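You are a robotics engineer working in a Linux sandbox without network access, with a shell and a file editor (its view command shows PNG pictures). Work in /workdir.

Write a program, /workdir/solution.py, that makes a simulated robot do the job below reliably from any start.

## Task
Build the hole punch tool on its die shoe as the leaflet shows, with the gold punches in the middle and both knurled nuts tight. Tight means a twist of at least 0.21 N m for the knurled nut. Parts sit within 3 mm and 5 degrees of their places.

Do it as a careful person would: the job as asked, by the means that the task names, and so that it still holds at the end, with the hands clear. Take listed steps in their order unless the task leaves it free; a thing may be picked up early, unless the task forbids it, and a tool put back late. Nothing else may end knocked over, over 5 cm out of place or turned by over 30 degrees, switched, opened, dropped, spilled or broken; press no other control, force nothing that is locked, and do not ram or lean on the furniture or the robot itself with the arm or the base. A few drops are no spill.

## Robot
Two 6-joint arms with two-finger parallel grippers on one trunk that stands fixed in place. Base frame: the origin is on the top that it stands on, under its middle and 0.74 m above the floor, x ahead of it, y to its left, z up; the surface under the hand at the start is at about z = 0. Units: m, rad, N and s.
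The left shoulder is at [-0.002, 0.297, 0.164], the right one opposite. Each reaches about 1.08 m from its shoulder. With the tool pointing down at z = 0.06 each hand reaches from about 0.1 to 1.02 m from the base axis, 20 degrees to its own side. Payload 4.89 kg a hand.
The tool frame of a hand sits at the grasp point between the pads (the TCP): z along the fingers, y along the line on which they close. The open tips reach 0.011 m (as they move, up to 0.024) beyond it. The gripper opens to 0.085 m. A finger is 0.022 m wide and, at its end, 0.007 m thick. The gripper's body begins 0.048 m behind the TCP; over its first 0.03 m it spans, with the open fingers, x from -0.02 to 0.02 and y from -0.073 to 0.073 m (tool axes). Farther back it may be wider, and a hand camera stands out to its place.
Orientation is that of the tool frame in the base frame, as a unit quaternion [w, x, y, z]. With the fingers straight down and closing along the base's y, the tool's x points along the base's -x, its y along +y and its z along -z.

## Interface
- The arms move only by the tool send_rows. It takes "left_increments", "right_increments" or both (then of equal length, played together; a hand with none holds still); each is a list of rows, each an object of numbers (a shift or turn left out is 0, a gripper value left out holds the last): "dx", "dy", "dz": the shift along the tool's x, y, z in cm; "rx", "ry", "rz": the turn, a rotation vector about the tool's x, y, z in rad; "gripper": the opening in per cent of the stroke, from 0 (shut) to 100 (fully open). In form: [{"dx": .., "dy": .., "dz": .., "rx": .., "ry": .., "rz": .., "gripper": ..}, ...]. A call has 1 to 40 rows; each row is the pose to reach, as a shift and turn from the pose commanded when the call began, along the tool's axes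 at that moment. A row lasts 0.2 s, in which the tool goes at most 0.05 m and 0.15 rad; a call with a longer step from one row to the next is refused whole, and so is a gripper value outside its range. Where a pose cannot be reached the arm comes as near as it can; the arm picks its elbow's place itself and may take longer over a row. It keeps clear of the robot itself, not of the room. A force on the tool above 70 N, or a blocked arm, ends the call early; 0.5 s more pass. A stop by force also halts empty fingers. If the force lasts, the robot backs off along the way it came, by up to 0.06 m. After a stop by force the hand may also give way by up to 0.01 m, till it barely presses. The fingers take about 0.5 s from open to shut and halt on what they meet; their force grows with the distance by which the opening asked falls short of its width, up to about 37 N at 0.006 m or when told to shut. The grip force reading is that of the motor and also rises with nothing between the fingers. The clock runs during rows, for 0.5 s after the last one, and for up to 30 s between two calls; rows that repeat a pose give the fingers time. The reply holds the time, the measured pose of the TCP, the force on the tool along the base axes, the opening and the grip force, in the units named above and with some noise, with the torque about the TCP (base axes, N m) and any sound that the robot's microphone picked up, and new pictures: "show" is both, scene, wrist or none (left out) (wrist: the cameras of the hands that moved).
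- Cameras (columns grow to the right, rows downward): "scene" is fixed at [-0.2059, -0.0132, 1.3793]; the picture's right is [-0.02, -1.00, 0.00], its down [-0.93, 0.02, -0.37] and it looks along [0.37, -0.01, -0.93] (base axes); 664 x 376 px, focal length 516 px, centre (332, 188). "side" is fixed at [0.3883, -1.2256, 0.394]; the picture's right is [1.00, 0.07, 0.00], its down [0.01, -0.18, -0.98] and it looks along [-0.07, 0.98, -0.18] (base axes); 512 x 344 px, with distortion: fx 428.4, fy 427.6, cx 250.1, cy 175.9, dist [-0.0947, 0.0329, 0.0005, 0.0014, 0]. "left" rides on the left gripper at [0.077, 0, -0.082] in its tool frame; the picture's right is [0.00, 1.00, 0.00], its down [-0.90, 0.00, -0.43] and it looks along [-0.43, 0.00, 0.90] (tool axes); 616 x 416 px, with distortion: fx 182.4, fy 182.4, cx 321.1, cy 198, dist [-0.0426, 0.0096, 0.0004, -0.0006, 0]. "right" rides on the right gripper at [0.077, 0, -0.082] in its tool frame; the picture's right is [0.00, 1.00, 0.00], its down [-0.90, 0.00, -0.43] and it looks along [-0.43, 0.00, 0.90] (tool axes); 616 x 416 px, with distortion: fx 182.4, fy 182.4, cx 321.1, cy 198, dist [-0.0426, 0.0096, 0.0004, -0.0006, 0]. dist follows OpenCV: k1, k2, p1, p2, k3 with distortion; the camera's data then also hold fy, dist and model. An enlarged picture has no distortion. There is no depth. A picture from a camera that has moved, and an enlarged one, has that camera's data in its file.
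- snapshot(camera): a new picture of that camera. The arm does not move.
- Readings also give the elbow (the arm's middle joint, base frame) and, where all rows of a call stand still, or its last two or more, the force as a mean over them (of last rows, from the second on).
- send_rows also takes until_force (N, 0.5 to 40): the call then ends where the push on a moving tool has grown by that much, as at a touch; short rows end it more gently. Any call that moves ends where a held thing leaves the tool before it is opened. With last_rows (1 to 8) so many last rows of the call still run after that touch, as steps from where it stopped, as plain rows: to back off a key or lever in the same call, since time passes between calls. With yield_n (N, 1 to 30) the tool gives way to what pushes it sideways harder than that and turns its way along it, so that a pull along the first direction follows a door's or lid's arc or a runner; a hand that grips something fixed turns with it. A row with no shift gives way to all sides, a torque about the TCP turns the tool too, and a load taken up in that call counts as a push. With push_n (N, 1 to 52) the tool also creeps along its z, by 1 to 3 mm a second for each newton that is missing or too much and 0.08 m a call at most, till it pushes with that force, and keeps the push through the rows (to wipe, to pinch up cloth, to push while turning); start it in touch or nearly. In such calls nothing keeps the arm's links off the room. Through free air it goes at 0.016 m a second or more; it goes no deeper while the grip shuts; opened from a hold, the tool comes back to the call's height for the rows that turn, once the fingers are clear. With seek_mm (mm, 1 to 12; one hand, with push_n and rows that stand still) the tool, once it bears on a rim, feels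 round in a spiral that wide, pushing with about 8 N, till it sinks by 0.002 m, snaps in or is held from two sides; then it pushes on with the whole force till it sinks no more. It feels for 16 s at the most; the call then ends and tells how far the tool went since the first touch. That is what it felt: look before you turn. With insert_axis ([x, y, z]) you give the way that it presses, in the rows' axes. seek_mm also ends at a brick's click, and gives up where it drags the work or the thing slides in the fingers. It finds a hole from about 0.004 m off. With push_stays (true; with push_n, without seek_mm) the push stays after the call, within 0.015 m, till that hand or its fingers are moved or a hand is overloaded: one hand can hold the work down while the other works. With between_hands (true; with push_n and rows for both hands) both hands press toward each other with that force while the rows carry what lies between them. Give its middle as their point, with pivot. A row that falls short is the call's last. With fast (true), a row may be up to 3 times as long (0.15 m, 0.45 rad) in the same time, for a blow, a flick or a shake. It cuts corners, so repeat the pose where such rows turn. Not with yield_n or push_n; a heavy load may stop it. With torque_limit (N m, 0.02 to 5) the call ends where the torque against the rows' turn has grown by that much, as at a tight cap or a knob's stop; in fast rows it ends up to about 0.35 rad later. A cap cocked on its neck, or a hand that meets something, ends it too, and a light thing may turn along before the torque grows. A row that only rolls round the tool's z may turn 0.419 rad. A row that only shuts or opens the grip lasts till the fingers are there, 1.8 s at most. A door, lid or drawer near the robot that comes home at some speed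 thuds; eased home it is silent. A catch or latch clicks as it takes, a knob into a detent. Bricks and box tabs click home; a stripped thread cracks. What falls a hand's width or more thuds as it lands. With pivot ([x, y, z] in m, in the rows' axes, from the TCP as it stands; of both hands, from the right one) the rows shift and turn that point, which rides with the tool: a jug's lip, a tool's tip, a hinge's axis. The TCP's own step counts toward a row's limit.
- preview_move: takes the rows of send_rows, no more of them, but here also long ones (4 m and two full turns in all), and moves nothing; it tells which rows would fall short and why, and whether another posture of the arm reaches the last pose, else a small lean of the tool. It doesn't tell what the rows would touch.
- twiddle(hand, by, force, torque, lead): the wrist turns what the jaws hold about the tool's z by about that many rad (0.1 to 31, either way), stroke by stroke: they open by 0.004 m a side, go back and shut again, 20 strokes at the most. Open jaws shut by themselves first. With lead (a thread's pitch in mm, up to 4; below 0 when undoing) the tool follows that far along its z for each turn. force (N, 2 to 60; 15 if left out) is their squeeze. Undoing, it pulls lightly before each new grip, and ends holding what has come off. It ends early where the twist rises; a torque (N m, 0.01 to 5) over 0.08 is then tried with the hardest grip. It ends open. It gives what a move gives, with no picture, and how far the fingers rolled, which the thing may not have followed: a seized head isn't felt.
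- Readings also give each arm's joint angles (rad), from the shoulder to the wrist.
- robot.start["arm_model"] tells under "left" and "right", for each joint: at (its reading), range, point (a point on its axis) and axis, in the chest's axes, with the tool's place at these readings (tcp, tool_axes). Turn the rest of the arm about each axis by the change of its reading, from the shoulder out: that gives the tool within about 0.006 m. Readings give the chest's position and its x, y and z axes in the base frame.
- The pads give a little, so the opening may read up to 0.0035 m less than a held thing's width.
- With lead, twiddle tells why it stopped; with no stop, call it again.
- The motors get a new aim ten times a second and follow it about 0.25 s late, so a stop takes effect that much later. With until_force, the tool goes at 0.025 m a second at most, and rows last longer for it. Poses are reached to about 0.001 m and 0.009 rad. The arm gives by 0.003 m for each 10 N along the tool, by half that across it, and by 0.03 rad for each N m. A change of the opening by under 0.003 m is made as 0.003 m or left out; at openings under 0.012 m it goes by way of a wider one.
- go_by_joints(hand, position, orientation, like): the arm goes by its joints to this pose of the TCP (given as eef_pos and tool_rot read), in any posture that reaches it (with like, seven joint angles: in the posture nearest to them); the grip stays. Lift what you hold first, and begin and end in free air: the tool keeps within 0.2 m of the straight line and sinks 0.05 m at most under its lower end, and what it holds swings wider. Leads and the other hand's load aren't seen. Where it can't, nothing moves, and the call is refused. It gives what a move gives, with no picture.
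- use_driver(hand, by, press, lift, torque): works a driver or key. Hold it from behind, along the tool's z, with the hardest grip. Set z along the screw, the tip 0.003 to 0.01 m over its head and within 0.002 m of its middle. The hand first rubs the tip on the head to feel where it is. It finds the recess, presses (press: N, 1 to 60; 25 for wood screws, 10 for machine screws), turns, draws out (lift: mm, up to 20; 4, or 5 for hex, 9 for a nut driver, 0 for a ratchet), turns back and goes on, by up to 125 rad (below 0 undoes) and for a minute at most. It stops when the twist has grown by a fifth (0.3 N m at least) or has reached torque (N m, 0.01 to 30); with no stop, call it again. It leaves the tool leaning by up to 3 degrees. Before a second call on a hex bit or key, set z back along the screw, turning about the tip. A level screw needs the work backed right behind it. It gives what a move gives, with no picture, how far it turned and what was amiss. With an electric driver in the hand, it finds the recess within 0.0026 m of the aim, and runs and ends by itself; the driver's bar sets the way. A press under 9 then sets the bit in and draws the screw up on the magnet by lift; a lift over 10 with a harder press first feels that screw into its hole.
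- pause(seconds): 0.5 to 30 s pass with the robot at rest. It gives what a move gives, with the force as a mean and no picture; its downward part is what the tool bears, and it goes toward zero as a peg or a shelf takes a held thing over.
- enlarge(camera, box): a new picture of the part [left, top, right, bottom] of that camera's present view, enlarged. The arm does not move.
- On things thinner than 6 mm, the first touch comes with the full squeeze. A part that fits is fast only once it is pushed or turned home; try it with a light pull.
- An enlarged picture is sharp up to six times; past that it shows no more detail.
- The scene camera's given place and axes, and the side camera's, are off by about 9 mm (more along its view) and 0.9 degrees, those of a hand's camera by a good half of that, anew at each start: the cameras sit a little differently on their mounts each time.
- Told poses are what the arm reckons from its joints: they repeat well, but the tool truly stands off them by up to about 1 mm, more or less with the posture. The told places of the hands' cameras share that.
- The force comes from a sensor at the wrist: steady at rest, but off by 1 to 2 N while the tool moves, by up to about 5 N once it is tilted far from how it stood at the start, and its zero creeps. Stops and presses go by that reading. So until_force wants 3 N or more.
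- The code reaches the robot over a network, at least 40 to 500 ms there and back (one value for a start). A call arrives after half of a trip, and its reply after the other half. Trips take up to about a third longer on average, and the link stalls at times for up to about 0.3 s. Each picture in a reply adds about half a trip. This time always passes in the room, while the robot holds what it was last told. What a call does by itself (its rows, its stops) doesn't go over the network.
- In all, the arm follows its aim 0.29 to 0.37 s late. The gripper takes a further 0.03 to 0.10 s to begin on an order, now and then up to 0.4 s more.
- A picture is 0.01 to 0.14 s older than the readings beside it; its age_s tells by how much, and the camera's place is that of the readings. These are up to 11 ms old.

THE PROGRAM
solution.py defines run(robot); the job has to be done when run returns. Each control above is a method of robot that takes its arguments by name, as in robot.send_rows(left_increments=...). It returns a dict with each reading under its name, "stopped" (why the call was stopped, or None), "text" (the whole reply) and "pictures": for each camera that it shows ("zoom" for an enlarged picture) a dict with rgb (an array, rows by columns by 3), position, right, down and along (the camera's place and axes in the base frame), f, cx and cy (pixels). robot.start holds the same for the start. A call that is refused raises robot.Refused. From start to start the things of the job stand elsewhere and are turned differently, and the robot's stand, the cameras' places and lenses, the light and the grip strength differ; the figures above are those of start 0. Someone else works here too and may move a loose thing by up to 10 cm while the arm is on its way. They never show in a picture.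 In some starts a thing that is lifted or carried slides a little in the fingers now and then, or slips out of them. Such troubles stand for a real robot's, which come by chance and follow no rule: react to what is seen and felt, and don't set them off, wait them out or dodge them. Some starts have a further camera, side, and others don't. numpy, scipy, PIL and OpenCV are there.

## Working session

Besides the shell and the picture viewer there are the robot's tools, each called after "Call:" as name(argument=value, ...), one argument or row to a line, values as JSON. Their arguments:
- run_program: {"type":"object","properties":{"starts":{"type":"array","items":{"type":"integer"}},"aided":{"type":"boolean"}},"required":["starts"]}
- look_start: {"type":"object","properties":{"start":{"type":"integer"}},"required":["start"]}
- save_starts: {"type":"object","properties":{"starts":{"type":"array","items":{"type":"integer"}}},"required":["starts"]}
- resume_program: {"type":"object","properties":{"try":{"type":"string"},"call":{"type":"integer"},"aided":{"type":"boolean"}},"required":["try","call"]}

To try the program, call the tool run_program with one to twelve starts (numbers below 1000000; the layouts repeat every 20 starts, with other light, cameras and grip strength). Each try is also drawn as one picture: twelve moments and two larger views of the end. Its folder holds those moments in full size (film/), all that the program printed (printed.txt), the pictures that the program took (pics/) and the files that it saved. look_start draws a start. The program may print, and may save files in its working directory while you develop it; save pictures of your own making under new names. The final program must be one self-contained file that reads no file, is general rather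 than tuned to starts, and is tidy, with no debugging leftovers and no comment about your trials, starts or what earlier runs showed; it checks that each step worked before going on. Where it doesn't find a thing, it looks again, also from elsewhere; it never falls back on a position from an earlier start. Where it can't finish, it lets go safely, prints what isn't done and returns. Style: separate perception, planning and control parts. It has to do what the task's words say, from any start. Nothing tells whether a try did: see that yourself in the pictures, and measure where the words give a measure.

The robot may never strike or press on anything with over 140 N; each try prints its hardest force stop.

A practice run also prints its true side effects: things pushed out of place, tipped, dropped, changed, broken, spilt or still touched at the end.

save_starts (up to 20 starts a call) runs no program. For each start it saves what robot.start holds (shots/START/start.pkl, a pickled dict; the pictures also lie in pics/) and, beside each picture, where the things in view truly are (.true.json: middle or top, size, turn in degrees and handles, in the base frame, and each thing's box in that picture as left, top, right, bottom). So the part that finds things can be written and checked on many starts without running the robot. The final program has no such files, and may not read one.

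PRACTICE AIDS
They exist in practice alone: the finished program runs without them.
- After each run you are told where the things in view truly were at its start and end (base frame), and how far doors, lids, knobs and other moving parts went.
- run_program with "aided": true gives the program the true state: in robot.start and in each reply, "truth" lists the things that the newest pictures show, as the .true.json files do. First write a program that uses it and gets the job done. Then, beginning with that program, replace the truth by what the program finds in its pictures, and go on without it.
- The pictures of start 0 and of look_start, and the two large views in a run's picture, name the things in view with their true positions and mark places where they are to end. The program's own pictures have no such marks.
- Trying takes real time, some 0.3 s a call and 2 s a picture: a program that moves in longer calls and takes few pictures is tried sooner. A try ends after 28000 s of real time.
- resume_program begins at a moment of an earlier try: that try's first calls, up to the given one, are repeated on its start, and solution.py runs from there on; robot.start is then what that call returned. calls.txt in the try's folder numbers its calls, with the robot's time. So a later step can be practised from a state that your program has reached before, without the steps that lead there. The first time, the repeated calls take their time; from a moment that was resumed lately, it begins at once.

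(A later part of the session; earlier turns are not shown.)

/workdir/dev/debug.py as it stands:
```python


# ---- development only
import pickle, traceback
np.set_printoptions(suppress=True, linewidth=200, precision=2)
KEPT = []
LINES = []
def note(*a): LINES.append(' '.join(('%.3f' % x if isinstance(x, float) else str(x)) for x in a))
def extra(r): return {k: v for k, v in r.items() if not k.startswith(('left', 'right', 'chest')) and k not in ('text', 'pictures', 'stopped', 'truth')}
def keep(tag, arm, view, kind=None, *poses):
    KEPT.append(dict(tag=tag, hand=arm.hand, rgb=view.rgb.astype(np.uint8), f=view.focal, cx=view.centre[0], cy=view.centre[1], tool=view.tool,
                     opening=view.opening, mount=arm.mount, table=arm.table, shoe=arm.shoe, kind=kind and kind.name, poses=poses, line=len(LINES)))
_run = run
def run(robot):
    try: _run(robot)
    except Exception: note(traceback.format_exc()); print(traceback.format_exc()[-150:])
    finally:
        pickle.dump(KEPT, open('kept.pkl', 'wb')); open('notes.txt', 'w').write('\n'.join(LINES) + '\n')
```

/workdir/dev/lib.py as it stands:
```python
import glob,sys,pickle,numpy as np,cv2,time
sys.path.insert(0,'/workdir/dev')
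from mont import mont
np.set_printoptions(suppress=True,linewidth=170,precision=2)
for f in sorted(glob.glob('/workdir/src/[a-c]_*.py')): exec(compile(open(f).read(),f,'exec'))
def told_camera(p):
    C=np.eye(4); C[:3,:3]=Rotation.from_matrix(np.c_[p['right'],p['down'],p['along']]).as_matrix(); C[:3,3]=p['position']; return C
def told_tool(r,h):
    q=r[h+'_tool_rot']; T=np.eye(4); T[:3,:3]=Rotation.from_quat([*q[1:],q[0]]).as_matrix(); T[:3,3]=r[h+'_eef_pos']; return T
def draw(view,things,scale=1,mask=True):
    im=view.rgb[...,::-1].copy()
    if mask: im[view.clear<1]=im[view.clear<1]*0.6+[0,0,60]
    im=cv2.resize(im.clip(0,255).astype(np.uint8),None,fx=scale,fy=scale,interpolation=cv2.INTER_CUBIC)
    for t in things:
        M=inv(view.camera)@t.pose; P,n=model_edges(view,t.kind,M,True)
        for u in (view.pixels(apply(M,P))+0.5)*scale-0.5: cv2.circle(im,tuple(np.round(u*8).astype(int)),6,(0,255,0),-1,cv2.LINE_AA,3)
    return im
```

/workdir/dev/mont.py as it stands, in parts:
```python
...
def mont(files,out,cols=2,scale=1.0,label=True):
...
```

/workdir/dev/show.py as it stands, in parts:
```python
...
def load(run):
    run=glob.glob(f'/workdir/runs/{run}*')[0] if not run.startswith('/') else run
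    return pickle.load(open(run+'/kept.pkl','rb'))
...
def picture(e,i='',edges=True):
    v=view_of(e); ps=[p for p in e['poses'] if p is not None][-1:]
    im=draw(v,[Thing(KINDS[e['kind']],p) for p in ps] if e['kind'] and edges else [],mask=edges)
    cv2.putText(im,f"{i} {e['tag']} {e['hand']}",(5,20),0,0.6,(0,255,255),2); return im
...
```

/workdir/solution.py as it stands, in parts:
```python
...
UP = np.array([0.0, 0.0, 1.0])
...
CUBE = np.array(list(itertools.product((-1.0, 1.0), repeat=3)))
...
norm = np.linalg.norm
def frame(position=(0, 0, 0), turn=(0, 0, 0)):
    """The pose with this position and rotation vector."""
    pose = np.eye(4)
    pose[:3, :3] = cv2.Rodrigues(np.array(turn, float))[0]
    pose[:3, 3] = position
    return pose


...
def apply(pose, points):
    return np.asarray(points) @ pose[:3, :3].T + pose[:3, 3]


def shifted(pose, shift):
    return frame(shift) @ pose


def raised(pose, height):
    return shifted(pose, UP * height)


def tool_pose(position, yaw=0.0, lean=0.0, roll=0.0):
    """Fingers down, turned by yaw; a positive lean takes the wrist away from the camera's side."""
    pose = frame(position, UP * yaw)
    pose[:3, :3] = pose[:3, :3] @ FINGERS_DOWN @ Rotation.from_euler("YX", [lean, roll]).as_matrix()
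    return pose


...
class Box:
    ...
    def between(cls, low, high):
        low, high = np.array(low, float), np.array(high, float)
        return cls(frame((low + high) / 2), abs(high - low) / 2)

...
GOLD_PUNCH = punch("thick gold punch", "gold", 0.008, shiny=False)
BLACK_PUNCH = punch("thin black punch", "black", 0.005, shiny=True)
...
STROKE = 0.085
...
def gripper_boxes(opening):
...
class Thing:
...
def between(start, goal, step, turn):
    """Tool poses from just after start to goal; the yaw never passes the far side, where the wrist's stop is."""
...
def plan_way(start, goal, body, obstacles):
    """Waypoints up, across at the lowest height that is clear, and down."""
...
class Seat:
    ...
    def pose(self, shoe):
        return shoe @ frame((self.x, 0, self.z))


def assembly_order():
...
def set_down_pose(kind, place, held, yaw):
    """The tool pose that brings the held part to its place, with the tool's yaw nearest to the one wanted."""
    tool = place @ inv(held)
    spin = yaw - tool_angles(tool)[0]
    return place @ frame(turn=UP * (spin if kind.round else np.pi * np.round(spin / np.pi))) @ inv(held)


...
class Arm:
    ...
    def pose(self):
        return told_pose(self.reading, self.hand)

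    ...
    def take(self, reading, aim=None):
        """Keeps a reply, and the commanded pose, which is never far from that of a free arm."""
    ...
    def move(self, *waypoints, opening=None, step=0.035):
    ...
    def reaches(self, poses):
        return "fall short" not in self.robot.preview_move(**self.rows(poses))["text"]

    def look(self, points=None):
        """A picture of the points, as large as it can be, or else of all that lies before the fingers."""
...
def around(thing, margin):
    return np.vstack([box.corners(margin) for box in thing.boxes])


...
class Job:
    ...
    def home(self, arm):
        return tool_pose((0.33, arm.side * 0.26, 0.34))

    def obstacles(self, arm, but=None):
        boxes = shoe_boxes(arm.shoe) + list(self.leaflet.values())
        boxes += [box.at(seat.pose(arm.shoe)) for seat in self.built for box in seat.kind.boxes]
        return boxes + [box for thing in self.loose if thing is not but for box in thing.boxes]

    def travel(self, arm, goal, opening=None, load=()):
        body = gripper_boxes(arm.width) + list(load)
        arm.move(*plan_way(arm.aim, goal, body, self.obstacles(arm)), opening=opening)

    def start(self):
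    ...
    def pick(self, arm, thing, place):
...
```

View /workdir/start0/pics/000_scene.png

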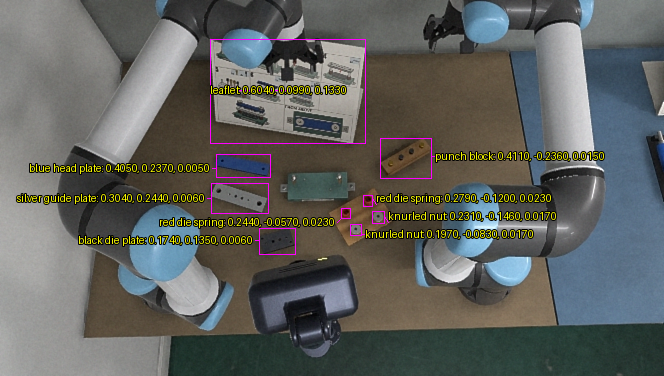

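```bash
cd /workdir && cat > /tmp/s.py <<'E'
import sys; sys.path.insert(0,'/workdir/dev')
from show import *
ims=[]
for s in (2,5,6,7,8,9):
    K=load(f'017_start{s}')
    es=[e for e in K if e['tag']=='survey' and e['hand']=='right']
    ims.append(picture(es[-1],s,False))
mont(ims,'/workdir/pics/m.png',2,1)
E
python3 /tmp/s.py; cat runs/017_start4/notes.txt | cut -c1-200 | head -150
```

```text
shoe left [329.49  19.68] -90.141 0.970
shoe left [329.5   19.65] -90.201 0.958
   survey black die plate [(array([198.11, 259.88]), np.float64(0.89))]
   survey silver guide plate [(array([281.48, 280.8 ]), np.float64(0.89))]
   survey blue head plate [(array([413.92, 192.12]), np.float64(0.81))]
shoe right [329.86  19.85] -89.838 0.969
shoe right [329.61  19.97] -89.849 0.983
   survey red die spring [(array([ 217.33, -202.23]), np.float64(0.77)), (array([ 191.21, -134.98]), np.float64(0.71))]
   survey knurled nut [(array([ 140.95, -155.21]), np.float64(0.74)), (array([ 167.54, -222.1 ]), np.float64(0.72))]
   survey thick gold punch [(array([ 327.55, -299.82]), np.float64(0.73)), (array([ 299.92, -194.32]), np.float64(0.62))]
   survey thin black punch [(array([ 309.27, -229.48]), np.float64(0.5)), (array([ 318.23, -264.28]), np.float64(0.49))]
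   survey punch block [(array([ 313.42, -247.07]), np.float64(0.77))]
   survey parts board [(array([ 180.12, -178.5 ]), np.float64(0.84))]
die plate 61.900
   grasp 0 [-1.96  0.35 -0.  ] 0.074 moved 1.0 [0.96 0.98 0.99 1.  ]
   open (array([-0.32, -0.09]), array([0.96, 0.94, 0.98, 1.  ]))
   gripped w 50.0 [ 0.3 -0.5  0.3] 38.000 [0.34 0.14 0.04]
   closed shift [ 0.15 -0.21 -0.38] turn [-3.33  7.17  0.12] sup 0.95 w 50.0 F [ 0.3 -0.5  0.3] [-0.02, -0.05, 0.02]
   lifted shift [ 0.08 -0.24 -0.32] turn [-1.58  0.94  0.85] sup 0.99 w 50.0 F [ 0.4 -0.4 -4. ] [0.04, 0.06, 0.03]
   over shift [-0.01 -0.34 -0.27] turn [ 1.51 -1.32  2.35] sup 0.96 w 50.0 F [-0.2 -0.1 -3. ] [-0.05, -0.03, 0.01]
   off [-0.1   0.1   0.25] [-0.47  3.15 -2.2 ]
   down: left 0.6 [ 0.2 -0.1] [ 0.5 -0.3 -2.1] [0.0, -0.01, 0.01] stopped in row 11 (left h
right spring 90.800
   grasp 0 [ 1.57  0.   -0.  ] 0.048 moved 1.3 [0.71 0.87 0.92 1.  ]
   open (array([-0.13, -0.01]), array([0.7 , 0.85, 0.9 , 1.  ]))
   gripped w 22.4 [-0.2 -0.8 -1.1] 37.000 [ 0.73 -0.11 -0.56]
   closed shift [-2.08  0.06  1.38] turn [  0.68 -47.55  -0.02] sup 0.78 w 22.4 F [-0.2 -0.8 -1.1] [0.13, -0.03, 0.0]
   lifted shift [-2.07  0.1   1.4 ] turn [  0.9  -45.36  -0.01] sup 0.85 w 22.4 F [-0.8 -0.3 -1. ] [0.04, -0.11, -0.03]
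   over shift [-1.71  0.13  1.29] turn [ -0.11 -38.84   0.  ] sup 0.78 w 22.4 F [-1.1 -0.5 -0.7] [0.08, -0.16, 0.0]
   off [-0.61  0.54  0.3 ] [-1.41 -4.24  1.41]
   down: left 0.3 [-0.31  0.34] [-0.6 -1.1  0.1] [0.19, -0.1, 0.01] stopped in row 3 (right h
left spring 133.900
   grasp 0 [ 1.57  0.   -0.  ] 0.048 moved 1.2 [0.71 0.86 0.92 1.  ]
   open (array([ 0.26, -0.02]), array([0.7 , 0.87, 0.92, 1.  ]))
   gripped w 22.4 [-0.7 -0.3 -1.1] 37.800 [-0.02  0.32  0.14]
   closed shift [-2.71  0.51  1.79] turn [ -2.2  -44.22   0.01] sup 0.94 w 22.4 F [-0.7 -0.3 -1.1] [0.06, -0.09, 0.0]
   lifted shift [-1.8   0.2   1.07] turn [  0.45 -41.29   0.02] sup 0.79 w 22.4 F [-0.7 -0.4 -1.8] [0.05, -0.08, -0.03]
   over shift [-1.77  0.16  1.14] turn [ -0.19 -40.49   0.02] sup 0.83 w 22.4 F [-0.7 -1.1 -0.9] [0.18, -0.09, 0.01]
   off [-0.54 -0.09 -0.4 ] [ 1.41 -1.41  2.83]
   down: left 0.1 [-0.14  0.31] [-0.3 -0.3  0.1] [0.07, -0.07, 0.01] stopped in row 3 (right h
guide plate 163.600
   grasp 0 [-1.58  0.2  -0.  ] 0.068 moved 0.4 [0.91 1.   0.92 1.  ]
   open (array([-0.03,  0.11]), array([0.88, 0.92, 0.88, 1.  ]))
   gripped w 44.0 [-1.8  0.5  6.8] 37.800 [ 0.09  0.13 -0.01]
   closed shift [ 0.42 -0.38 -0.77] turn [ 0.94  2.92 -1.83] sup 1.00 w 44.0 F [-1.8  0.5  6.8] [0.12, -0.11, 0.06]
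   lifted shift [ 0.38 -0.4  -0.71] turn [ 0.97  2.2  -1.6 ] sup 1.00 w 44.0 F [ 0.1 -0.3 -2.8] [0.06, 0.01, 0.0]
   over shift [ 0.37 -0.44 -0.69] turn [ 2.1   1.42 -1.64] sup 1.00 w 44.0 F [ 0.4 -0.3 -1.7] [0.03, 0.04, 0.02]
   off [-0.43  0.46  0.05] [ 0.02  0.32 -2.43]
   down: left 0.9 [0.07 0.26] [ 0.4 -0.3 -1.6] [0.02, 0.05, 0.03] stopped in row 28 (left h
right gold punch 204.400
   grasp 0 [ 1.57  0.   -0.  ] 0.038 moved 2.1 [0.92 0.94 0.94 1.  ]
   open (array([-0.17, -0.05]), array([0.8 , 0.96, 0.95, 1.  ]))
   gripped w 13.6 [-0.2 -0.5  0.1] 37.900 [-0.04 -1.02  0.28]
   closed shift [ 0.63  0.24 -0.51] turn [-0.6   1.34 -0.03] sup 0.58 w 13.6 F [-0.2 -0.5  0.1] [0.08, -0.02, -0.02]
   lifted shift [-0.61  0.38  0.11] turn [ -3.41 -15.76  -0.1 ] sup 1.00 w 13.6 F [-0.5 -0.8 -1. ] [0.12, -0.07, -0.04]
   over shift [-0.47  0.37  0.04] turn [ -2.75 -14.06  -0.12] sup 0.99 w 13.6 F [-0.6 -0.2 -0.7] [0.04, -0.08, 0.0]
   off [ 0.57 -0.56 -0.4 ] [-4.24  1.42  2.85]
   down: left 26.3 [ 0.37 -0.46] [-0.1 -0.2  0.6] [0.07, -0.06, 0.01] stopped in row 6 (right h
   seek  it sank and bears again, or is held from two side 241.400 [0.17 0.04 0.1 ] [0.1 0.1 0. ]
left gold punch 244.300
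   grasp 0 [ 1.57  0.   -0.  ] 0.038 moved 1.0 [0.92 0.92 0.95 1.  ]
   open (array([-0.19,  0.19]), array([0.81, 0.98, 0.95, 1.  ]))
   gripped w 13.6 [-0.6 -0.8  0.2] 37.900 [-0.37  0.2   0.08]
   closed shift [ 0.52  0.3  -0.5 ] turn [-0.72  4.31 -0.  ] sup 0.59 w 13.6 F [-0.6 -0.8  0.2] [0.12, -0.09, -0.02]
   lifted shift [-0.89  0.41  0.17] turn [ -2.79 -16.29  -0.03] sup 1.00 w 13.6 F [-0.1 -0.8 -1.1] [0.13, -0.02, -0.03]
   over shift [-0.67  0.38 -0.05] turn [ -2.43 -14.95  -0.05] sup 0.99 w 13.6 F [-0.5  0.1 -1.4] [-0.01, -0.07, 0.0]
   off [ 0.19  0.23 -0.1 ] [-1.42 -4.24  1.42]
   down: left 0.2 [0.69 0.43] [-0.6 -0.7  0.2] [0.09, -0.08, 0.0] stopped in row 18 (right 
right black punch 266.200
   grasp 0 [ 1.57  0.   -0.  ] 0.038 moved 1.3 [0.9  0.8  0.99 1.  ]
   open (array([-0.45,  0.1 ]), array([0.86, 0.97, 0.97, 1.  ]))
   gripped w 13.6 [-0.4 -0.6 -0.7] 38.000 [-0.61 -0.05 -0.42]
   closed shift [ 0.45  0.42 -0.5 ] turn [-0.66  4.57 -0.01] sup 0.63 w 13.6 F [-0.4 -0.6 -0.7] [0.1, -0.05, 0.0]
   lifted shift [-0.7   0.44  0.07] turn [ -1.04 -12.59  -0.  ] sup 0.98 w 13.6 F [-0.3 -0.3 -1.4] [0.05, -0.03, -0.03]
   over shift [-0.38  0.42 -0.09] turn [-1.12 -8.3  -0.01] sup 0.97 w 13.6 F [ 0.  -0.8 -0.2] [0.11, 0.0, 0.0]
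   off [ 0.41 -0.32 -0.3 ] [ 2.83  2.83 -0.  ]
   down: left 0.0 [ 0.61 -0.32] [-0.7 -0.5  0.5] [0.11, -0.12, -0.01] stopped in row 18 (right 
left black punch 289.800
   grasp 0 [ 1.57  0.   -0.  ] 0.038 moved 1.1 [0.9  0.78 0.98 1.  ]
   open (array([-0.13,  0.5 ]), array([0.9 , 0.95, 0.98, 1.  ]))
   gripped w 13.6 [-0.1  0.  -0.9] 38.200 [-0.8   0.32  0.28]
   closed shift [ 0.15  0.31 -0.63] turn [ 0.    4.96 -0.  ] sup 0.63 w 13.6 F [-0.1  0.  -0.9] [0.01, 0.0, -0.01]
   lifted shift [-1.08  0.12 -0.08] turn [  2.79 -14.65   0.02] sup 0.99 w 13.6 F [ 0.  -1.  -1.1] [0.15, 0.01, -0.03]
   over shift [-0.8   0.07 -0.21] turn [  2.46 -10.12   0.04] sup 0.97 w 13.6 F [ 0.  -0.7 -0.2] [0.12, 0.0, -0.01]
   off [ 0.54  0.41 -0.1 ] [ 1.41 -1.41  0.  ]
   down: left 0.0 [0.74 0.21] [0.  0.  0.3] [0.02, -0.02, 0.0] stopped in row 18 (right 
head plate 313.600
   grasp 0 [-1.26  0.   -0.  ] 0.060 moved 0.8 [0.97 0.98 0.97 1.  ]
   open (array([ 0.15, -0.36]), array([0.97, 0.97, 0.96, 1.  ]))
   gripped w 36.0 [-1.2 -1.1  4.4] 38.000 [-0.55 -0.86 -0.22]
   closed shift [-0.39 -0.44  0.07] turn [0.63 1.41 0.05] sup 0.98 w 36.0 F [-1.2 -1.1  4.4] [0.4, 0.12, 0.1]
   lifted shift [-0.53 -0.47  0.32] turn [ 1.49 -0.6  -0.38] sup 0.98 w 36.0 F [ 0.1 -0.9 -1.5] [0.13, 0.02, -0.01]
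   over shift [-0.57 -0.57  0.33] turn [0.36 0.66 1.15] sup 0.99 w 36.0 F [ 0.3 -0.3 -1.1] [0.05, 0.04, 0.0]
   off [ 0.29 -0.3   0.07] [-7.33  1.39  0.29]
   down: left 0.6 [-0.01 -0.4 ] [-0.2 -0.7 -0.3] [0.03, -0.04, 0.0] stopped in row 16 (left h
right nut 346.600
   grasp 0 [ 1.57  0.   -0.  ] 0.054 moved 1.4 [0.86 0.87 0.9  1.  ]
   open (array([-0.06,  0.67]), array([0.86, 0.86, 0.89, 1.  ]))
   gripped w 29.6 [-0.2 -1.  -0.4] 38.100 [-0.01  0.83  0.75]
   closed shift [-0.54  0.44 -0.29] turn [ -0.72 -64.48  -0.07] sup 0.88 w 29.6 F [-0.2 -1.  -0.4] [0.1, 0.04, 0.0]
   lifted shift [-0.53  0.42 -0.27] turn [ -0.72 -64.3   -0.12] sup 0.85 w 29.6 F [-0.5 -0.6 -1.7] [0.09, -0.05, -0.02]
   over shift [-0.47  0.43 -0.37] turn [ -0.54 -64.54   0.03] sup 0.87 w 29.6 F [-1.3 -0.3 -0.9] [0.05, -0.18, -0.02]
   off [ 0.17 -0.41  0.4 ] [ 0.    0.   -2.83]
   down: left 8.3 [ 0.17 -0.21] [-0.3 -0.6 -0.2] [0.1, -0.02, -0.02] stopped in row 6 (right h
   twiddle None {'clock': 441.1, 'head pan, tilt': [0.068, 1.145], 'fingers rolled': 19.199, 'strokes': 7} [ 0.07 -1.21  5.1 ] [-1.92  0.01 -0.01] 0.044
   twiddle None {'clock': 504.0, 'head pan, tilt': [0.068, 1.145], 'fingers rolled': 15.708, 'strokes': 6} [-0.13 -1.31  2.  ] [-1.9   0.01 -0.  ] 0.044
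   twiddle the twist at the wrist rose to the torque asked for {'clock': 528.8, 'head pan, tilt': [0.068, 1.145], 'fingers rolled': 2.217, 'strokes': 3} [ 0.27 -0.91  1.4 ] [-0.79  0.   -0.01] 0.044
left nut 531.500
   grasp 0 [ 1.31  0.2  -0.  ] 0.054 moved 1.4 [0.84 0.88 0.89 1.  ]
   open (array([0.1 , 0.45]), array([0.84, 0.93, 0.87, 1.  ]))
   gripped w 29.6 [-1.  -1.1  1.5] 37.800 [ 0.02  0.32 -0.17]
   closed shift [ 0.1   0.4  -1.09] turn [ -0.45 -66.15   0.03] sup 0.89 w 29.6 F [-1.  -1.1  1.5] [0.18, -0.13, 0.02]
   lifted shift [ 0.71  0.36 -1.53] turn [ -0.56 -54.31  -0.03] sup 0.78 w 29.6 F [-0.3 -0.2 -1. ] [0.04, -0.02, -0.03]
   over shift [-0.09  0.32 -0.85] turn [ -0.17 -68.22   0.17] sup 0.87 w 29.6 F [-0.7 -0.3 -0.2] [0.07, -0.08, 0.02]
   off [ 0.08 -0.1   0.2 ] [-2.04 -4.   -0.62]
   down: left 0.3 [ 0.18 -0.1 ] [ 0.5 -0.5  0.4] [0.07, 0.07, -0.02] stopped in row 7 (right h
   grasp 0 [ 1.57  0.   -0.  ] 0.054 moved 0.3 [0.83 0.91 0.85 1.  ]
   open (array([-0.19,  0.38]), array([0.86, 0.84, 0.89, 1.  ]))
   gripped w 29.6 [ 0.  -0.4 -0.2] 37.800 [-0.25 -0.06 -0.35]
   closed shift [ 0.02  0.4  -0.7 ] turn [ -1.14 -64.87  -0.21] sup 0.86 w 29.6 F [ 0.  -0.4 -0.2] [0.08, 0.04, -0.01]
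   lifted shift [ 1.27  0.42 -1.76] turn [ -1.79 -47.9   -0.13] sup 0.71 w 29.6 F [-1.2 -1.1 -1.6] [0.18, -0.16, -0.03]
   over shift [-0.07  0.4  -0.59] turn [ -1.76 -65.21  -0.06] sup 0.86 w 29.6 F [-0.8 -0.8 -1.3] [0.12, -0.09, 0.0]
   off [-0.17 -0.61  0.4 ] [ 1.41  1.41 -0.01]
   down: left 8.2 [0.63 0.09] [-0.3 -0.4 -0.4] [0.14, -0.14, 0.0] stopped in row 6 (right h
   twiddle None {'clock': 639.7, 'head pan, tilt': [0.068, 1.145], 'fingers rolled': 19.024, 'strokes': 7} [ 0.53 -0.11  4.4 ] [-1.74  0.01  0.01] 0.044
   twiddle None {'clock': 702.6, 'head pan, tilt': [0.068, 1.145], 'fingers rolled': 15.708, 'strokes': 6} [0.33 0.29 1.2 ] [-1.73  0.01  0.01] 0.044
   twiddle the twist at the wrist rose to the torque asked for {'clock': 736.6, 'head pan, tilt': [0.068, 1.145], 'fingers rolled': 3.159, 'strokes': 4} [ 0.33 -0.11  0.7 ] [ 1.09 -0.   -0.01] 0.044
```

View /workdir/pics/m.png

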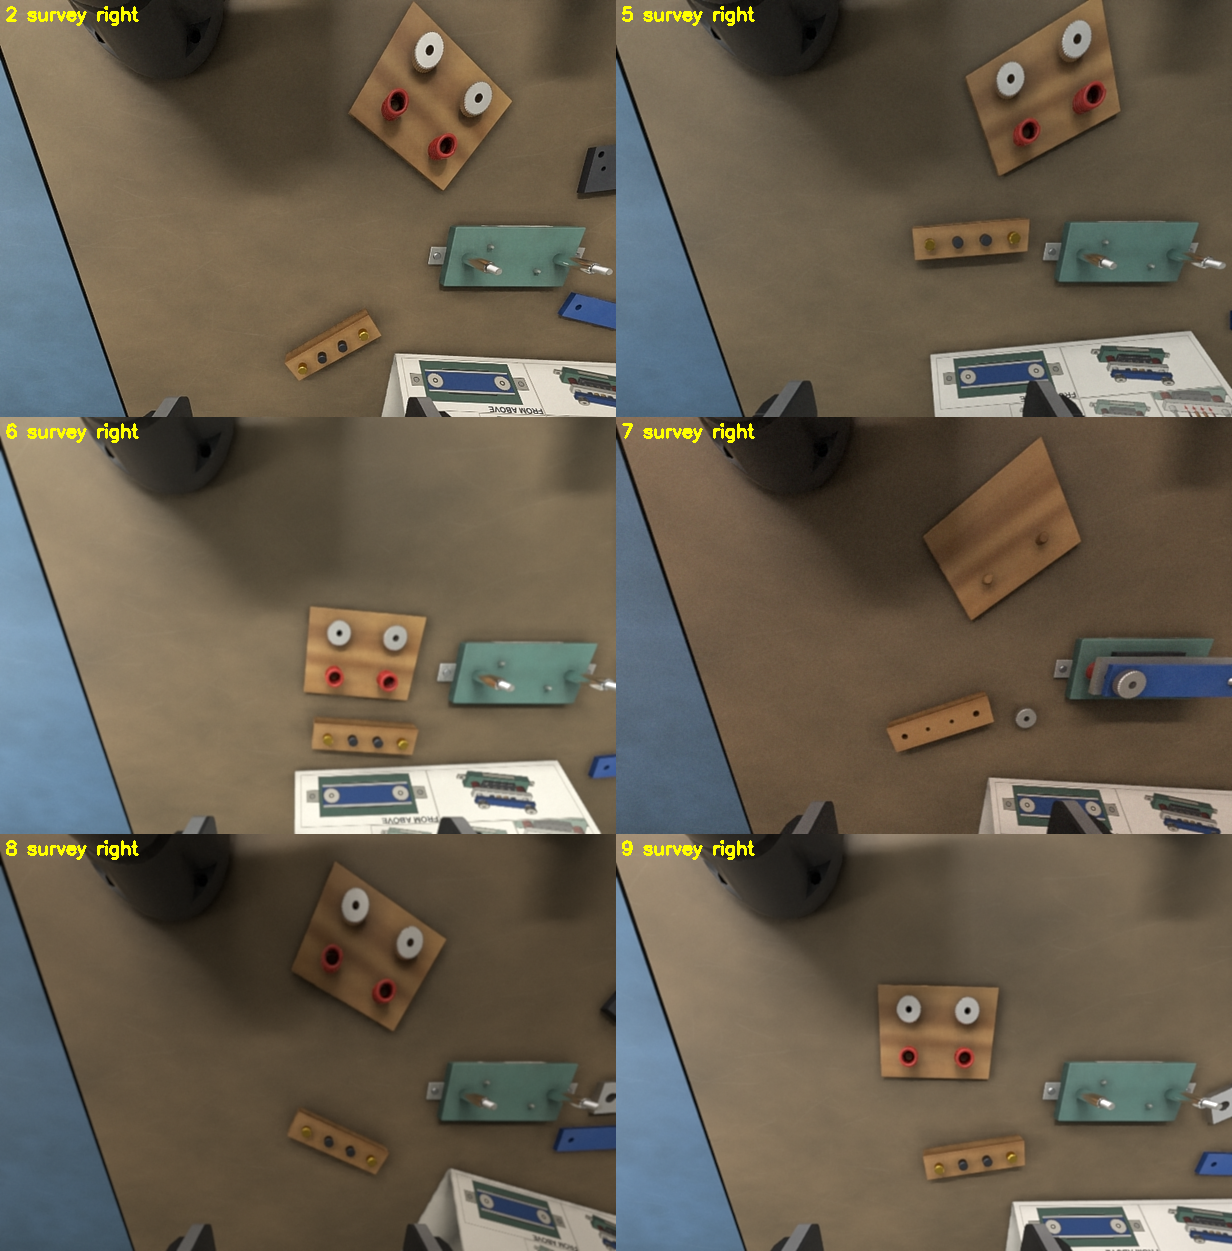

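```bash
cd /workdir && for s in 3 7; do grep -n -B6 -A3 SETB runs/017_start$s/notes.txt | cut -c1-260 | head -24; echo; done; cat runs/017_start7/printed.txt | head; grep -n "left the tool" runs/017_start*/calls.txt | cut -c1-250; head -30 runs/017_start4/calls.txt | cut -c1-160; wc -l runs/017_start4/calls.txt; cat shots/0/pics/000_right.true.json | head -c 1500; du -sh runs
```

```text
14-die plate 58.500
15-   grasp 0 [-1.56  0.2  -0.  ] 0.074 moved 0.7 [0.98 0.95 0.98 1.  ]
16-   open (array([ 0.06, -0.26]), array([0.98, 0.98, 0.98, 1.  ]))
17-   gripped w 50.0 [-0.7 -0.4  0.7] 21.800 [-0.05 -0.08 -0.12]
18-   closed shift [-0.28  0.01 -0.1 ] turn [ 0.67  3.65 -0.39] sup 0.99 w 50.0 F [-0.7 -0.4  0.7] [-0.03, -0.06, -0.02]
19-   lifted shift [-0.27  0.06 -0.11] turn [1.66 3.25 0.26] sup 1.00 w 50.0 F [-1.1 -0.7 -3.3] [0.07, -0.13, -0.06]
20:SETBACK the left arm was stopped: stopped in row 10 (left hand): the held thing left the tool; the commanded pose is now the measured one [0.3  0.06 0.15] 0.000 {'clock': 75.0, 'heard': 'thud', 'stopped in row 10 (left hand)': 'the held thing left the tool;
21-   survey black die plate [(array([236.79,  71.13]), np.float64(0.73))]
22-   survey silver guide plate [(array([329.93, 257.8 ]), np.float64(0.83))]
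23-   survey blue head plate [(array([401.53, 227.93]), np.float64(0.78))]

122-   off [-0.29 -0.36 -0.1 ] [ 1.41 -1.41 -4.17]
123-   down: left 0.0 [-0.49 -0.16] [-1.1  1.1  0.4] [-0.18, -0.17, 0.02] stopped in row 7 (right h
124-   grasp 0 [ 1.57  0.   -0.  ] 0.054 moved 0.9 [0.88 0.88 0.9  1.  ]
125-   open (array([-0.07,  0.54]), array([0.86, 0.91, 0.89, 1.  ]))
126-   gripped w 29.9 [-0.3  0.6  0.4] 20.700 [0.1  0.31 0.25]
127-   closed shift [-0.54  0.5  -0.21] turn [ -0.58 -62.4   -0.07] sup 0.87 w 29.9 F [-0.3  0.6  0.4] [-0.12, -0.03, 0.0]
128:SETBACK the right arm was stopped: stopped in row 5 (right hand): the held thing left the tool; the commanded pose is now the measured one [ 0.4  -0.12  0.07] 0.000 {'clock': 606.4, 'head pan, tilt': [-0.093, 1.126], 'stopped in row 5 (right hand)': 'the h
129-   survey knurled nut [(array([ 395.02, -124.2 ]), np.float64(0.75))]
130-   survey punch block [(array([ 403.51, -248.51]), np.float64(0.78))]
131-   survey parts board [(array([ 178.32, -178.26]), np.float64(0.96))]
132-left nut 613.100
133-   grasp 0 [ 1.57  0.   -0.  ] 0.054 moved 4.0 [0.8  0.69 0.88 1.  ]
134-   grasp 0 [ 1.57  0.   -0.  ] 0.054 moved 0.2 [0.81 0.67 0.89 1.  ]
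135-   open (array([ 0.11, -1.92]), array([0.74, 0.36, 0.81, 1.  ]))
136:SETBACK it has moved [ 0.4  -0.12  0.04] 0.054 {'clock': 625.6, 'head pan, tilt': [-0.093, 1.126]}
137-   survey knurled nut [(array([ 394.87, -124.26]), np.float64(0.74))]
138-   survey punch block [(array([ 403.4 , -248.68]), np.float64(0.77))]
139-   survey parts board [(array([ 178.23, -178.43]), np.float64(0.96))]
140-left nut 632.800
141-   grasp 0 [ 1.57  0.   -0.  ] 0.054 moved 4.1 [0.81 0.65 0.88 1.  ]
142-   grasp 0 [ 1.57  0.   -0.  ] 0.054 moved 0.5 [0.81 0.66 0.88 1.  ]
143-   open (array([-0.27, -1.39]), array([0.74, 0.37, 0.81, 1.  ]))
144:SETBACK it has moved [ 0.4  -0.12  0.04] 0.054 {'clock': 645.3, 'head pan, tilt': [-0.093, 1.126]}
145-   survey knurled nut [(array([ 394.97, -123.94]), np.float64(0.75))]

left nut the right arm was stopped: stopped in row 5 (right hand): the held thing left the tool; the commanded pose is now the measured one
left nut it has moved
left nut it has moved
Not done: left nut
1 3.0 s send_rows
2 6.3 s send_rows
3 6.4 s enlarge
4 9.3 s send_rows
5 9.4 s enlarge
6 13.0 s send_rows
7 13.1 s enlarge
8 14.7 s send_rows
9 14.8 s enlarge
10 18.4 s send_rows
11 18.5 s enlarge
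12 22.1 s send_rows
13 22.2 s enlarge
14 28.3 s send_rows
15 28.4 s enlarge
16 33.5 s send_rows
17 33.5 s enlarge
18 34.6 s enlarge
19 37.9 s send_rows
20 37.9 s enlarge
21 41.5 s send_rows
22 41.6 s enlarge
23 43.2 s send_rows
24 43.3 s enlarge
25 46.9 s send_rows
26 47.0 s enlarge
27 50.6 s send_rows
28 50.7 s enlarge
29 56.8 s send_rows
30 56.9 s enlarge
276 runs/017_start4/calls.txt
{"time_s": 0.0, "things": [{"name": "black die plate", "centre": [0.174, 0.135, 0.006], "size": [0.088, 0.05, 0.012], "yaw": -75.0, "tilt": 0, "foot_top_z": [0.0, 0.012]}, {"name": "silver guide plate", "centre": [0.304, 0.244, 0.006], "size": [0.156, 0.044, 0.012], "yaw": -110.0, "tilt": 0, "foot_top_z": [0.0, 0.012], "box": [549, -6, 644, 66]}, {"name": "blue head plate", "centre": [0.405, 0.237, 0.005], "size": [0.156, 0.036, 0.01], "yaw": -104.0, "tilt": 0, "foot_top_z": [0.0, 0.01], "box": [520, 74, 593, 111]}, {"name": "thin black punch", "centre": [0.402, -0.221, 0.024], "size": [0.014, 0.014, 0.04], "yaw": -60.0, "tilt": 0, "foot_top_z": [0.004, 0.044], "box": [360, 81, 368, 90]}, {"name": "thick gold punch", "centre": [0.439, -0.283, 0.024], "size": [0.014, 0.014, 0.04], "yaw": -60.0, "tilt": 0, "foot_top_z": [0.004, 0.044], "box": [330, 102, 337, 108]}, {"name": "thick gold punch", "centre": [0.384, -0.19, 0.024], "size": [0.014, 0.014, 0.04], "yaw": -60.0, "tilt": 0, "foot_top_z": [0.004, 0.044], "box": [376, 71, 384, 81]}, {"name": "thin black punch", "centre": [0.42, -0.252, 0.024], "size": [0.014, 0.014, 0.04], "yaw": -60.0, "tilt": 0, "foot_top_z": [0.004, 0.044], "box": [345, 91, 353, 99]}, {"name": "red die spring", "centre": [0.244, -0.057, 0.023], "size": [0.024, 0.024, 0.03], "yaw": -61.0, "tilt": 0, "foot_top_z": [0.008, 0.038], "box": [448, -21, 473, 2]}, {"name": "red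 die spring", "centre": [0.279, -0.12, 0.023], "size": [0.024, 0.024, 0.03], "yaw": -611.2G	runs
```

```bash
cd /workdir && python3 dev/show.py 017_start4 list; python3 dev/show.py 017_start4 9,10,13,14,27,28,31,32,39,43,57,61 raw
```

```text
[(0, 'shoe', 'die shoe'), (1, 'survey', ''), (2, 'shoe', 'die shoe'), (3, 'survey', ''), (4, 'hover', 'die plate'), (5, 'open', 'die plate'), (6, 'closed', 'die plate'), (7, 'lifted', 'die plate'), (8, 'over', 'die plate'), (9, 'placed', 'die plate'), (10, 'hover', 'ie spring'), (11, 'open', 'ie spring'), (12, 'closed', 'ie spring'), (13, 'lifted', 'ie spring'), (14, 'over', 'ie spring'), (15, 'placed', 'ie spring'), (16, 'hover', 'ie spring'), (17, 'open', 'ie spring'), (18, 'closed', 'ie spring'), (19, 'lifted', 'ie spring'), (20, 'over', 'ie spring'), (21, 'placed', 'ie spring'), (22, 'hover', 'ide plate'), (23, 'open', 'ide plate'), (24, 'closed', 'ide plate'), (25, 'lifted', 'ide plate'), (26, 'over', 'ide plate'), (27, 'placed', 'ide plate'), (28, 'hover', 'old punch'), (29, 'open', 'old punch'), (30, 'closed', 'old punch'), (31, 'lifted', 'old punch'), (32, 'over', 'old punch'), (33, 'placed', 'old punch'), (34, 'hover', 'old punch'), (35, 'open', 'old punch'), (36, 'closed', 'old punch'), (37, 'lifted', 'old punch'), (38, 'over', 'old punch'), (39, 'placed', 'old punch'), (40, 'hover', 'ack punch'), (41, 'open', 'ack punch'), (42, 'closed', 'ack punch'), (43, 'lifted', 'ack punch'), (44, 'over', 'ack punch'), (45, 'placed', 'ack punch'), (46, 'hover', 'ack punch'), (47, 'open', 'ack punch'), (48, 'closed', 'ack punch'), (49, 'lifted', 'ack punch'), (50, 'over', 'ack punch'), (51, 'placed', 'ack punch'), (52, 'hover', 'ead plate'), (53, 'open', 'ead plate'), (54, 'closed', 'ead plate'), (55, 'lifted', 'ead plate'), (56, 'over',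 'ead plate'), (57, 'placed', 'ead plate'), (58, 'hover', 'urled nut'), (59, 'open', 'urled nut'), (60, 'closed', 'urled nut'), (61, 'lifted', 'urled nut'), (62, 'over', 'urled nut'), (63, 'placed', 'urled nut'), (64, 'hover', 'urled nut'), (65, 'open', 'urled nut'), (66, 'closed', 'urled nut'), (67, 'lifted', 'urled nut'), (68, 'over', 'urled nut'), (69, 'placed', 'urled nut'), (70, 'hover', 'urled nut'), (71, 'open', 'urled nut'), (72, 'closed', 'urled nut'), (73, 'lifted', 'urled nut'), (74, 'over', 'urled nut'), (75, 'placed', 'urled nut')]
```

View /workdir/pics/m.png

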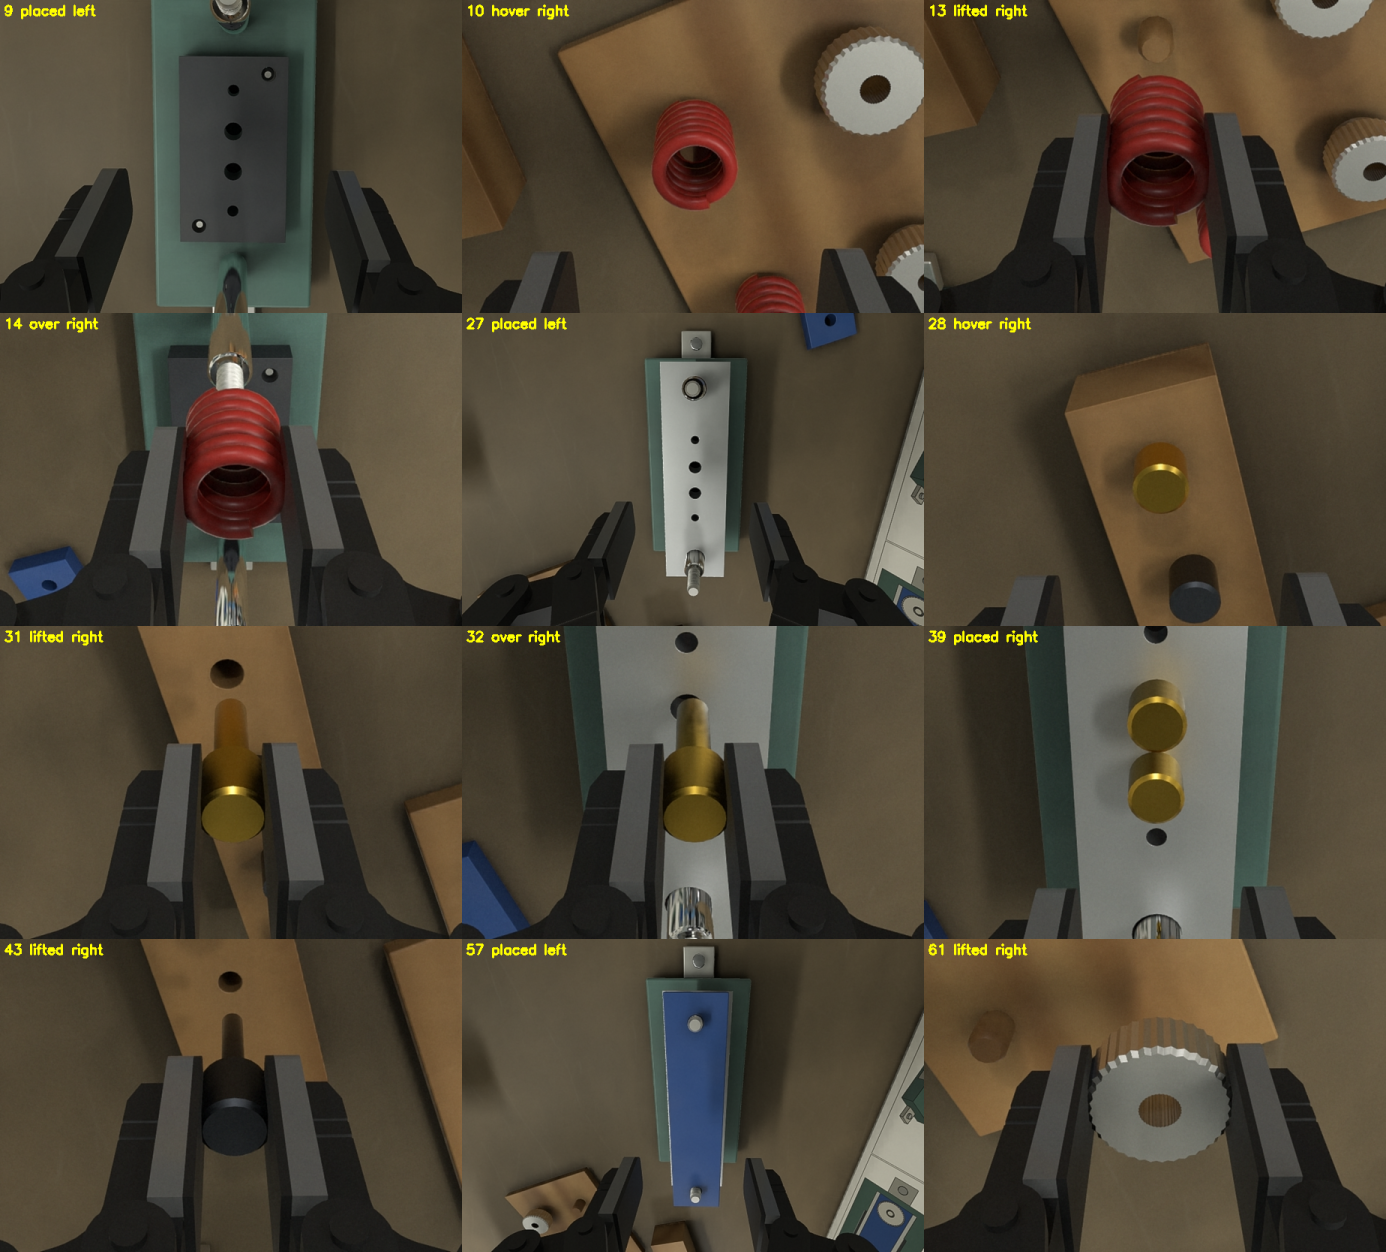

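```bash
cd /workdir && cat > /tmp/exp.py <<'E'

def _run(robot):
    job = Job(robot); job.last = None
    job.start()
    L, R = job.arms
    rng = np.random.default_rng(int(abs(robot.start['left_eef_pos'][0]) * 1e4))
    truth0 = robot.start['truth']
    T0 = truth0['things'] if isinstance(truth0, dict) else truth0
    job.loose = [t for t in job.loose if t.kind not in (GOLD_PUNCH, BLACK_PUNCH)]
    snap = robot.snapshot(camera='right')['truth']; snap = snap['things'] if isinstance(snap, dict) else snap
    for t in snap:
        for k in (GOLD_PUNCH, BLACK_PUNCH):
            if t['name'] == k.name: job.loose.append(Thing(k, frame((*t['centre'][:2], 0.004))))
    first = True
    for seat in assembly_order():
        kind = seat.kind
        if not kind.round: continue
        try:
            thing = next(t for t in job.loose if t.kind is kind)
            held = job.pick(R, thing, seat.pose(R.shoe))
            if seat.x > 0 and SIDE:
                job.travel(R, tool_pose((0.33, -0.06, 0.22), np.pi / 2))
                p = apply(R.pose @ held, UP * kind.height / 2)
                cam = tool_pose((0, 0, 0), -np.pi / 2, -1.1)
                c = cam @ L.mount
                L.move(shifted(cam, p - c[:3, 2] * 0.22 - c[:3, 3]))
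                keep('side', L, L.look(around(Thing(kind, R.pose @ held), 0.01)), kind, R.pose @ held)
                L.move(job.home(L))
            final = set_down_pose(kind, seat.pose(R.shoe), held, np.pi / 2)
            way = plan_way(R.aim, raised(final, seat.entry - seat.z + 0.005), gripper_boxes(R.width) + [b.at(held) for b in kind.boxes], job.obstacles(R))
            R.move(way[0])
            poses = between(way[0], way[1], 0.035, 0.13)
            n = int(rng.integers(0, len(poses) - 1))
            rows = R.rows(poses[:n + 2])
            for r in rows['right_increments'][n:]: r['gripper'] = 70.0
            R.take(robot.send_rows(**rows))
            R.take(robot.pause(seconds=2))
            at = R.pose[:3, 3]
            R.move(raised(R.aim, 0.06), opening=STROKE)
            job.travel(R, job.home(R))
            keep('survey', R, R.look())
            snap = robot.snapshot(camera='right')['truth']; snap = snap['things'] if isinstance(snap, dict) else snap
            cands = [t for t in snap if t['name'] == kind.name and all(norm(np.array(t['centre'][:2]) - o.pose[:2, 3]) > 0.008 for o in job.loose if o.kind is kind)
                     and all(norm(np.array(t['centre']) - d) > 0.004 for d in DROPPED)]
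            note('drop', kind.name, at, cands)
            for t in cands[:1]:
                c = np.array(t['centre']); DROPPED.append(c)
                keep('zoom', R, R.look(c + CUBE * 0.035), kind); KEPT[-1]['truth'] = t
                if not (0.12 < c[0] < 0.47 and -0.4 < c[1] < 0.2): continue
                for yaw in (np.pi / 2, 0, -np.pi / 2 + 0.3):
                    tool = tool_pose((c[0], c[1], 0.15), yaw)
                    if R.reaches([tool]):
                        job.travel(R, tool)
                        keep('close', R, R.look(c + CUBE * 0.03), kind); KEPT[-1]['truth'] = t
        except (Setback, StopIteration) as e:
            note('SETBACK', e)
            R.take(R.reading); R.move(raised(R.aim, 0.06), opening=0.06)
    job.travel(R, job.home(R))
DROPPED = []
SIDE = True
E
cat src/*.py dev/debug.py /tmp/exp.py > solution.py; python3 -c "
import pickle;d=pickle.load(open('runs/007_start1/log.pkl','rb'));print(type(d['start'].get('truth')), str(d['start'].get('truth'))[:300])"
```

```text
<class 'list'> [{'name': 'black die plate', 'centre': [0.215, 0.185, 0.006], 'size': [0.088, 0.05, 0.012], 'yaw': -106.0, 'tilt': 0, 'foot_top_z': [0.0, 0.012]}, {'name': 'silver guide plate', 'centre': [0.32, 0.259, 0.006], 'size': [0.156, 0.044, 0.012], 'yaw': -99.0, 'tilt': 0, 'foot_top_z': [0.0, 0.012]}, {'nam
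```

Call:
run_program(
  starts=[4,7],
  aided=true,
)

```text
start 4: the program ran to its end; ended at 89 s after 48 calls; force stops 0; side effects: ds spring1 is still touched; picture: runs/018_start4/film.png
truly, at the start (base frame, m): black die plate middle [0.199, 0.26, 0.006], turned -112.0 degrees; silver guide plate middle [0.282, 0.281, 0.006], turned -90.0 degrees; blue head plate middle [0.415, 0.193, 0.005], turned -72.0 degrees; thin black punch middle [0.309, -0.229, 0.024], turned -76.0 degrees; thick gold punch middle [0.327, -0.299, 0.024], turned -76.0 degrees; thick gold punch middle [0.3, -0.194, 0.024], turned -76.0 degrees; thin black punch middle [0.318, -0.264, 0.024], turned -76.0 degrees; red die spring middle [0.191, -0.134, 0.023], turned -68.0 degrees; red die spring middle [0.218, -0.201, 0.023], turned -68.0 degrees; knurled nut middle [0.141, -0.154, 0.017], turned -68.0 degrees; knurled nut middle [0.168, -0.221, 0.017], turned -68.0 degrees; leaflet middle [0.602, -0.064, 0.133], turned -95.0 degrees
truly, at the end (base frame, m): black die plate middle [0.199, 0.26, 0.006], turned -112.0 degrees; silver guide plate middle [0.282, 0.281, 0.006], turned -90.0 degrees; blue head plate middle [0.415, 0.193, 0.005], turned -72.0 degrees; thin black punch middle [0.309, -0.229, 0.024], turned -76.0 degrees; thick gold punch middle [0.327, -0.299, 0.024], turned -76.0 degrees; thick gold punch middle [0.3, -0.194, 0.024], turned -76.0 degrees; thin black punch middle [0.318, -0.264, 0.024], turned -76.0 degrees; red die spring middle [0.191, -0.134, 0.023], turned -68.0 degrees; red die spring middle [0.33, -0.061, 0.195], turned -68.0 degrees; knurled nut middle [0.141, -0.154, 0.017], turned -68.0 degrees; knurled nut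 middle [0.168, -0.221, 0.017], turned -68.0 degrees; punch block middle [0.314, -0.246, 0.015], turned -76.0 degrees; parts board middle [0.181, -0.177, 0.011], turned -68.0 degrees; leaflet middle [0.602, -0.064, 0.133], turned -95.0 degrees
erator.Generator.integers
  File "numpy/random/_bounded_integers.pyx", line 1334, in numpy.random._bounded_integers._rand_int64
ValueError: high <= 0

start 7: the program ran to its end; ended at 97 s after 51 calls; force stops 0; side effects: ds spring0 is still touched; picture: runs/018_start7/film.png
truly, at the start (base frame, m): black die plate middle [0.22, 0.234, 0.006], turned -98.0 degrees; silver guide plate middle [0.321, 0.26, 0.006], turned -112.0 degrees; blue head plate middle [0.453, 0.28, 0.005], turned -102.0 degrees; thin black punch middle [0.4, -0.231, 0.024], turned -71.0 degrees; thick gold punch middle [0.424, -0.299, 0.024], turned -71.0 degrees; thick gold punch middle [0.388, -0.197, 0.024], turned -71.0 degrees; thin black punch middle [0.412, -0.265, 0.024], turned -71.0 degrees; red die spring middle [0.181, -0.134, 0.023], turned -56.0 degrees; red die spring middle [0.222, -0.193, 0.023], turned -56.0 degrees; knurled nut middle [0.137, -0.164, 0.017], turned -56.0 degrees; knurled nut middle [0.177, -0.224, 0.017], turned -56.0 degrees; leaflet middle [0.617, 0.04, 0.133], turned -94.0 degrees; punch block middle [0.406, -0.248, 0.015], turned -71.0 degrees
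truly, at the end (base frame, m): black die plate middle [0.22, 0.234, 0.006], turned -98.0 degrees; silver guide plate middle [0.321, 0.26, 0.006], turned -112.0 degrees; blue head plate middle [0.453, 0.28, 0.005], turned -102.0 degrees; thin black punch middle [0.4, -0.231, 0.024], turned -71.0 degrees; thick gold punch middle [0.424, -0.299, 0.024], turned -71.0 degrees; thick gold punch middle [0.388, -0.197, 0.024], turned -71.0 degrees; thin black punch middle [0.412, -0.265, 0.024], turned -71.0 degrees; red die spring middle [0.33, -0.059, 0.194], turned -69.0 degrees; red die spring middle [0.222, -0.193, 0.023], turned -56.0 degrees; knurled nut middle [0.137, -0.164, 0.017], turned -56.0 degrees; knurled nut middle [0.177, -0.224, 0.017], turned -56.0 degrees; parts board middle [0.18, -0.178, 0.011], turned -56.0 degrees; punch block middle [0.406, -0.248, 0.015], turned -71.0 degrees; leaflet middle [0.617, 0.04, 0.133], turned -94.0 degrees
erator.Generator.integers
  File "numpy/random/_bounded_integers.pyx", line 1334, in numpy.random._bounded_integers._rand_int64
ValueError: high <= 0
```

```bash
cd /workdir && python3 - <<'E'
s=open('/tmp/exp.py').read()
s=s.replace("                job.travel(R, tool_pose((0.33, -0.06, 0.22), np.pi / 2))","                back = R.aim\n                job.travel(R, tool_pose((0.33, -0.06, 0.22), np.pi / 2))")
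s=s.replace("                L.move(job.home(L))\n","                L.move(job.home(L))\n                job.travel(R, back, load=[b.at(held) for b in kind.boxes])\n")
s=s.replace("rng.integers(0, len(poses) - 1)","rng.integers(0, max(1, len(poses) - 1))")
open('/tmp/exp.py','w').write(s)
E
cat src/*.py dev/debug.py /tmp/exp.py > solution.py;  python3 dev/show.py 018_start4 side
```

```text
(no output)
```

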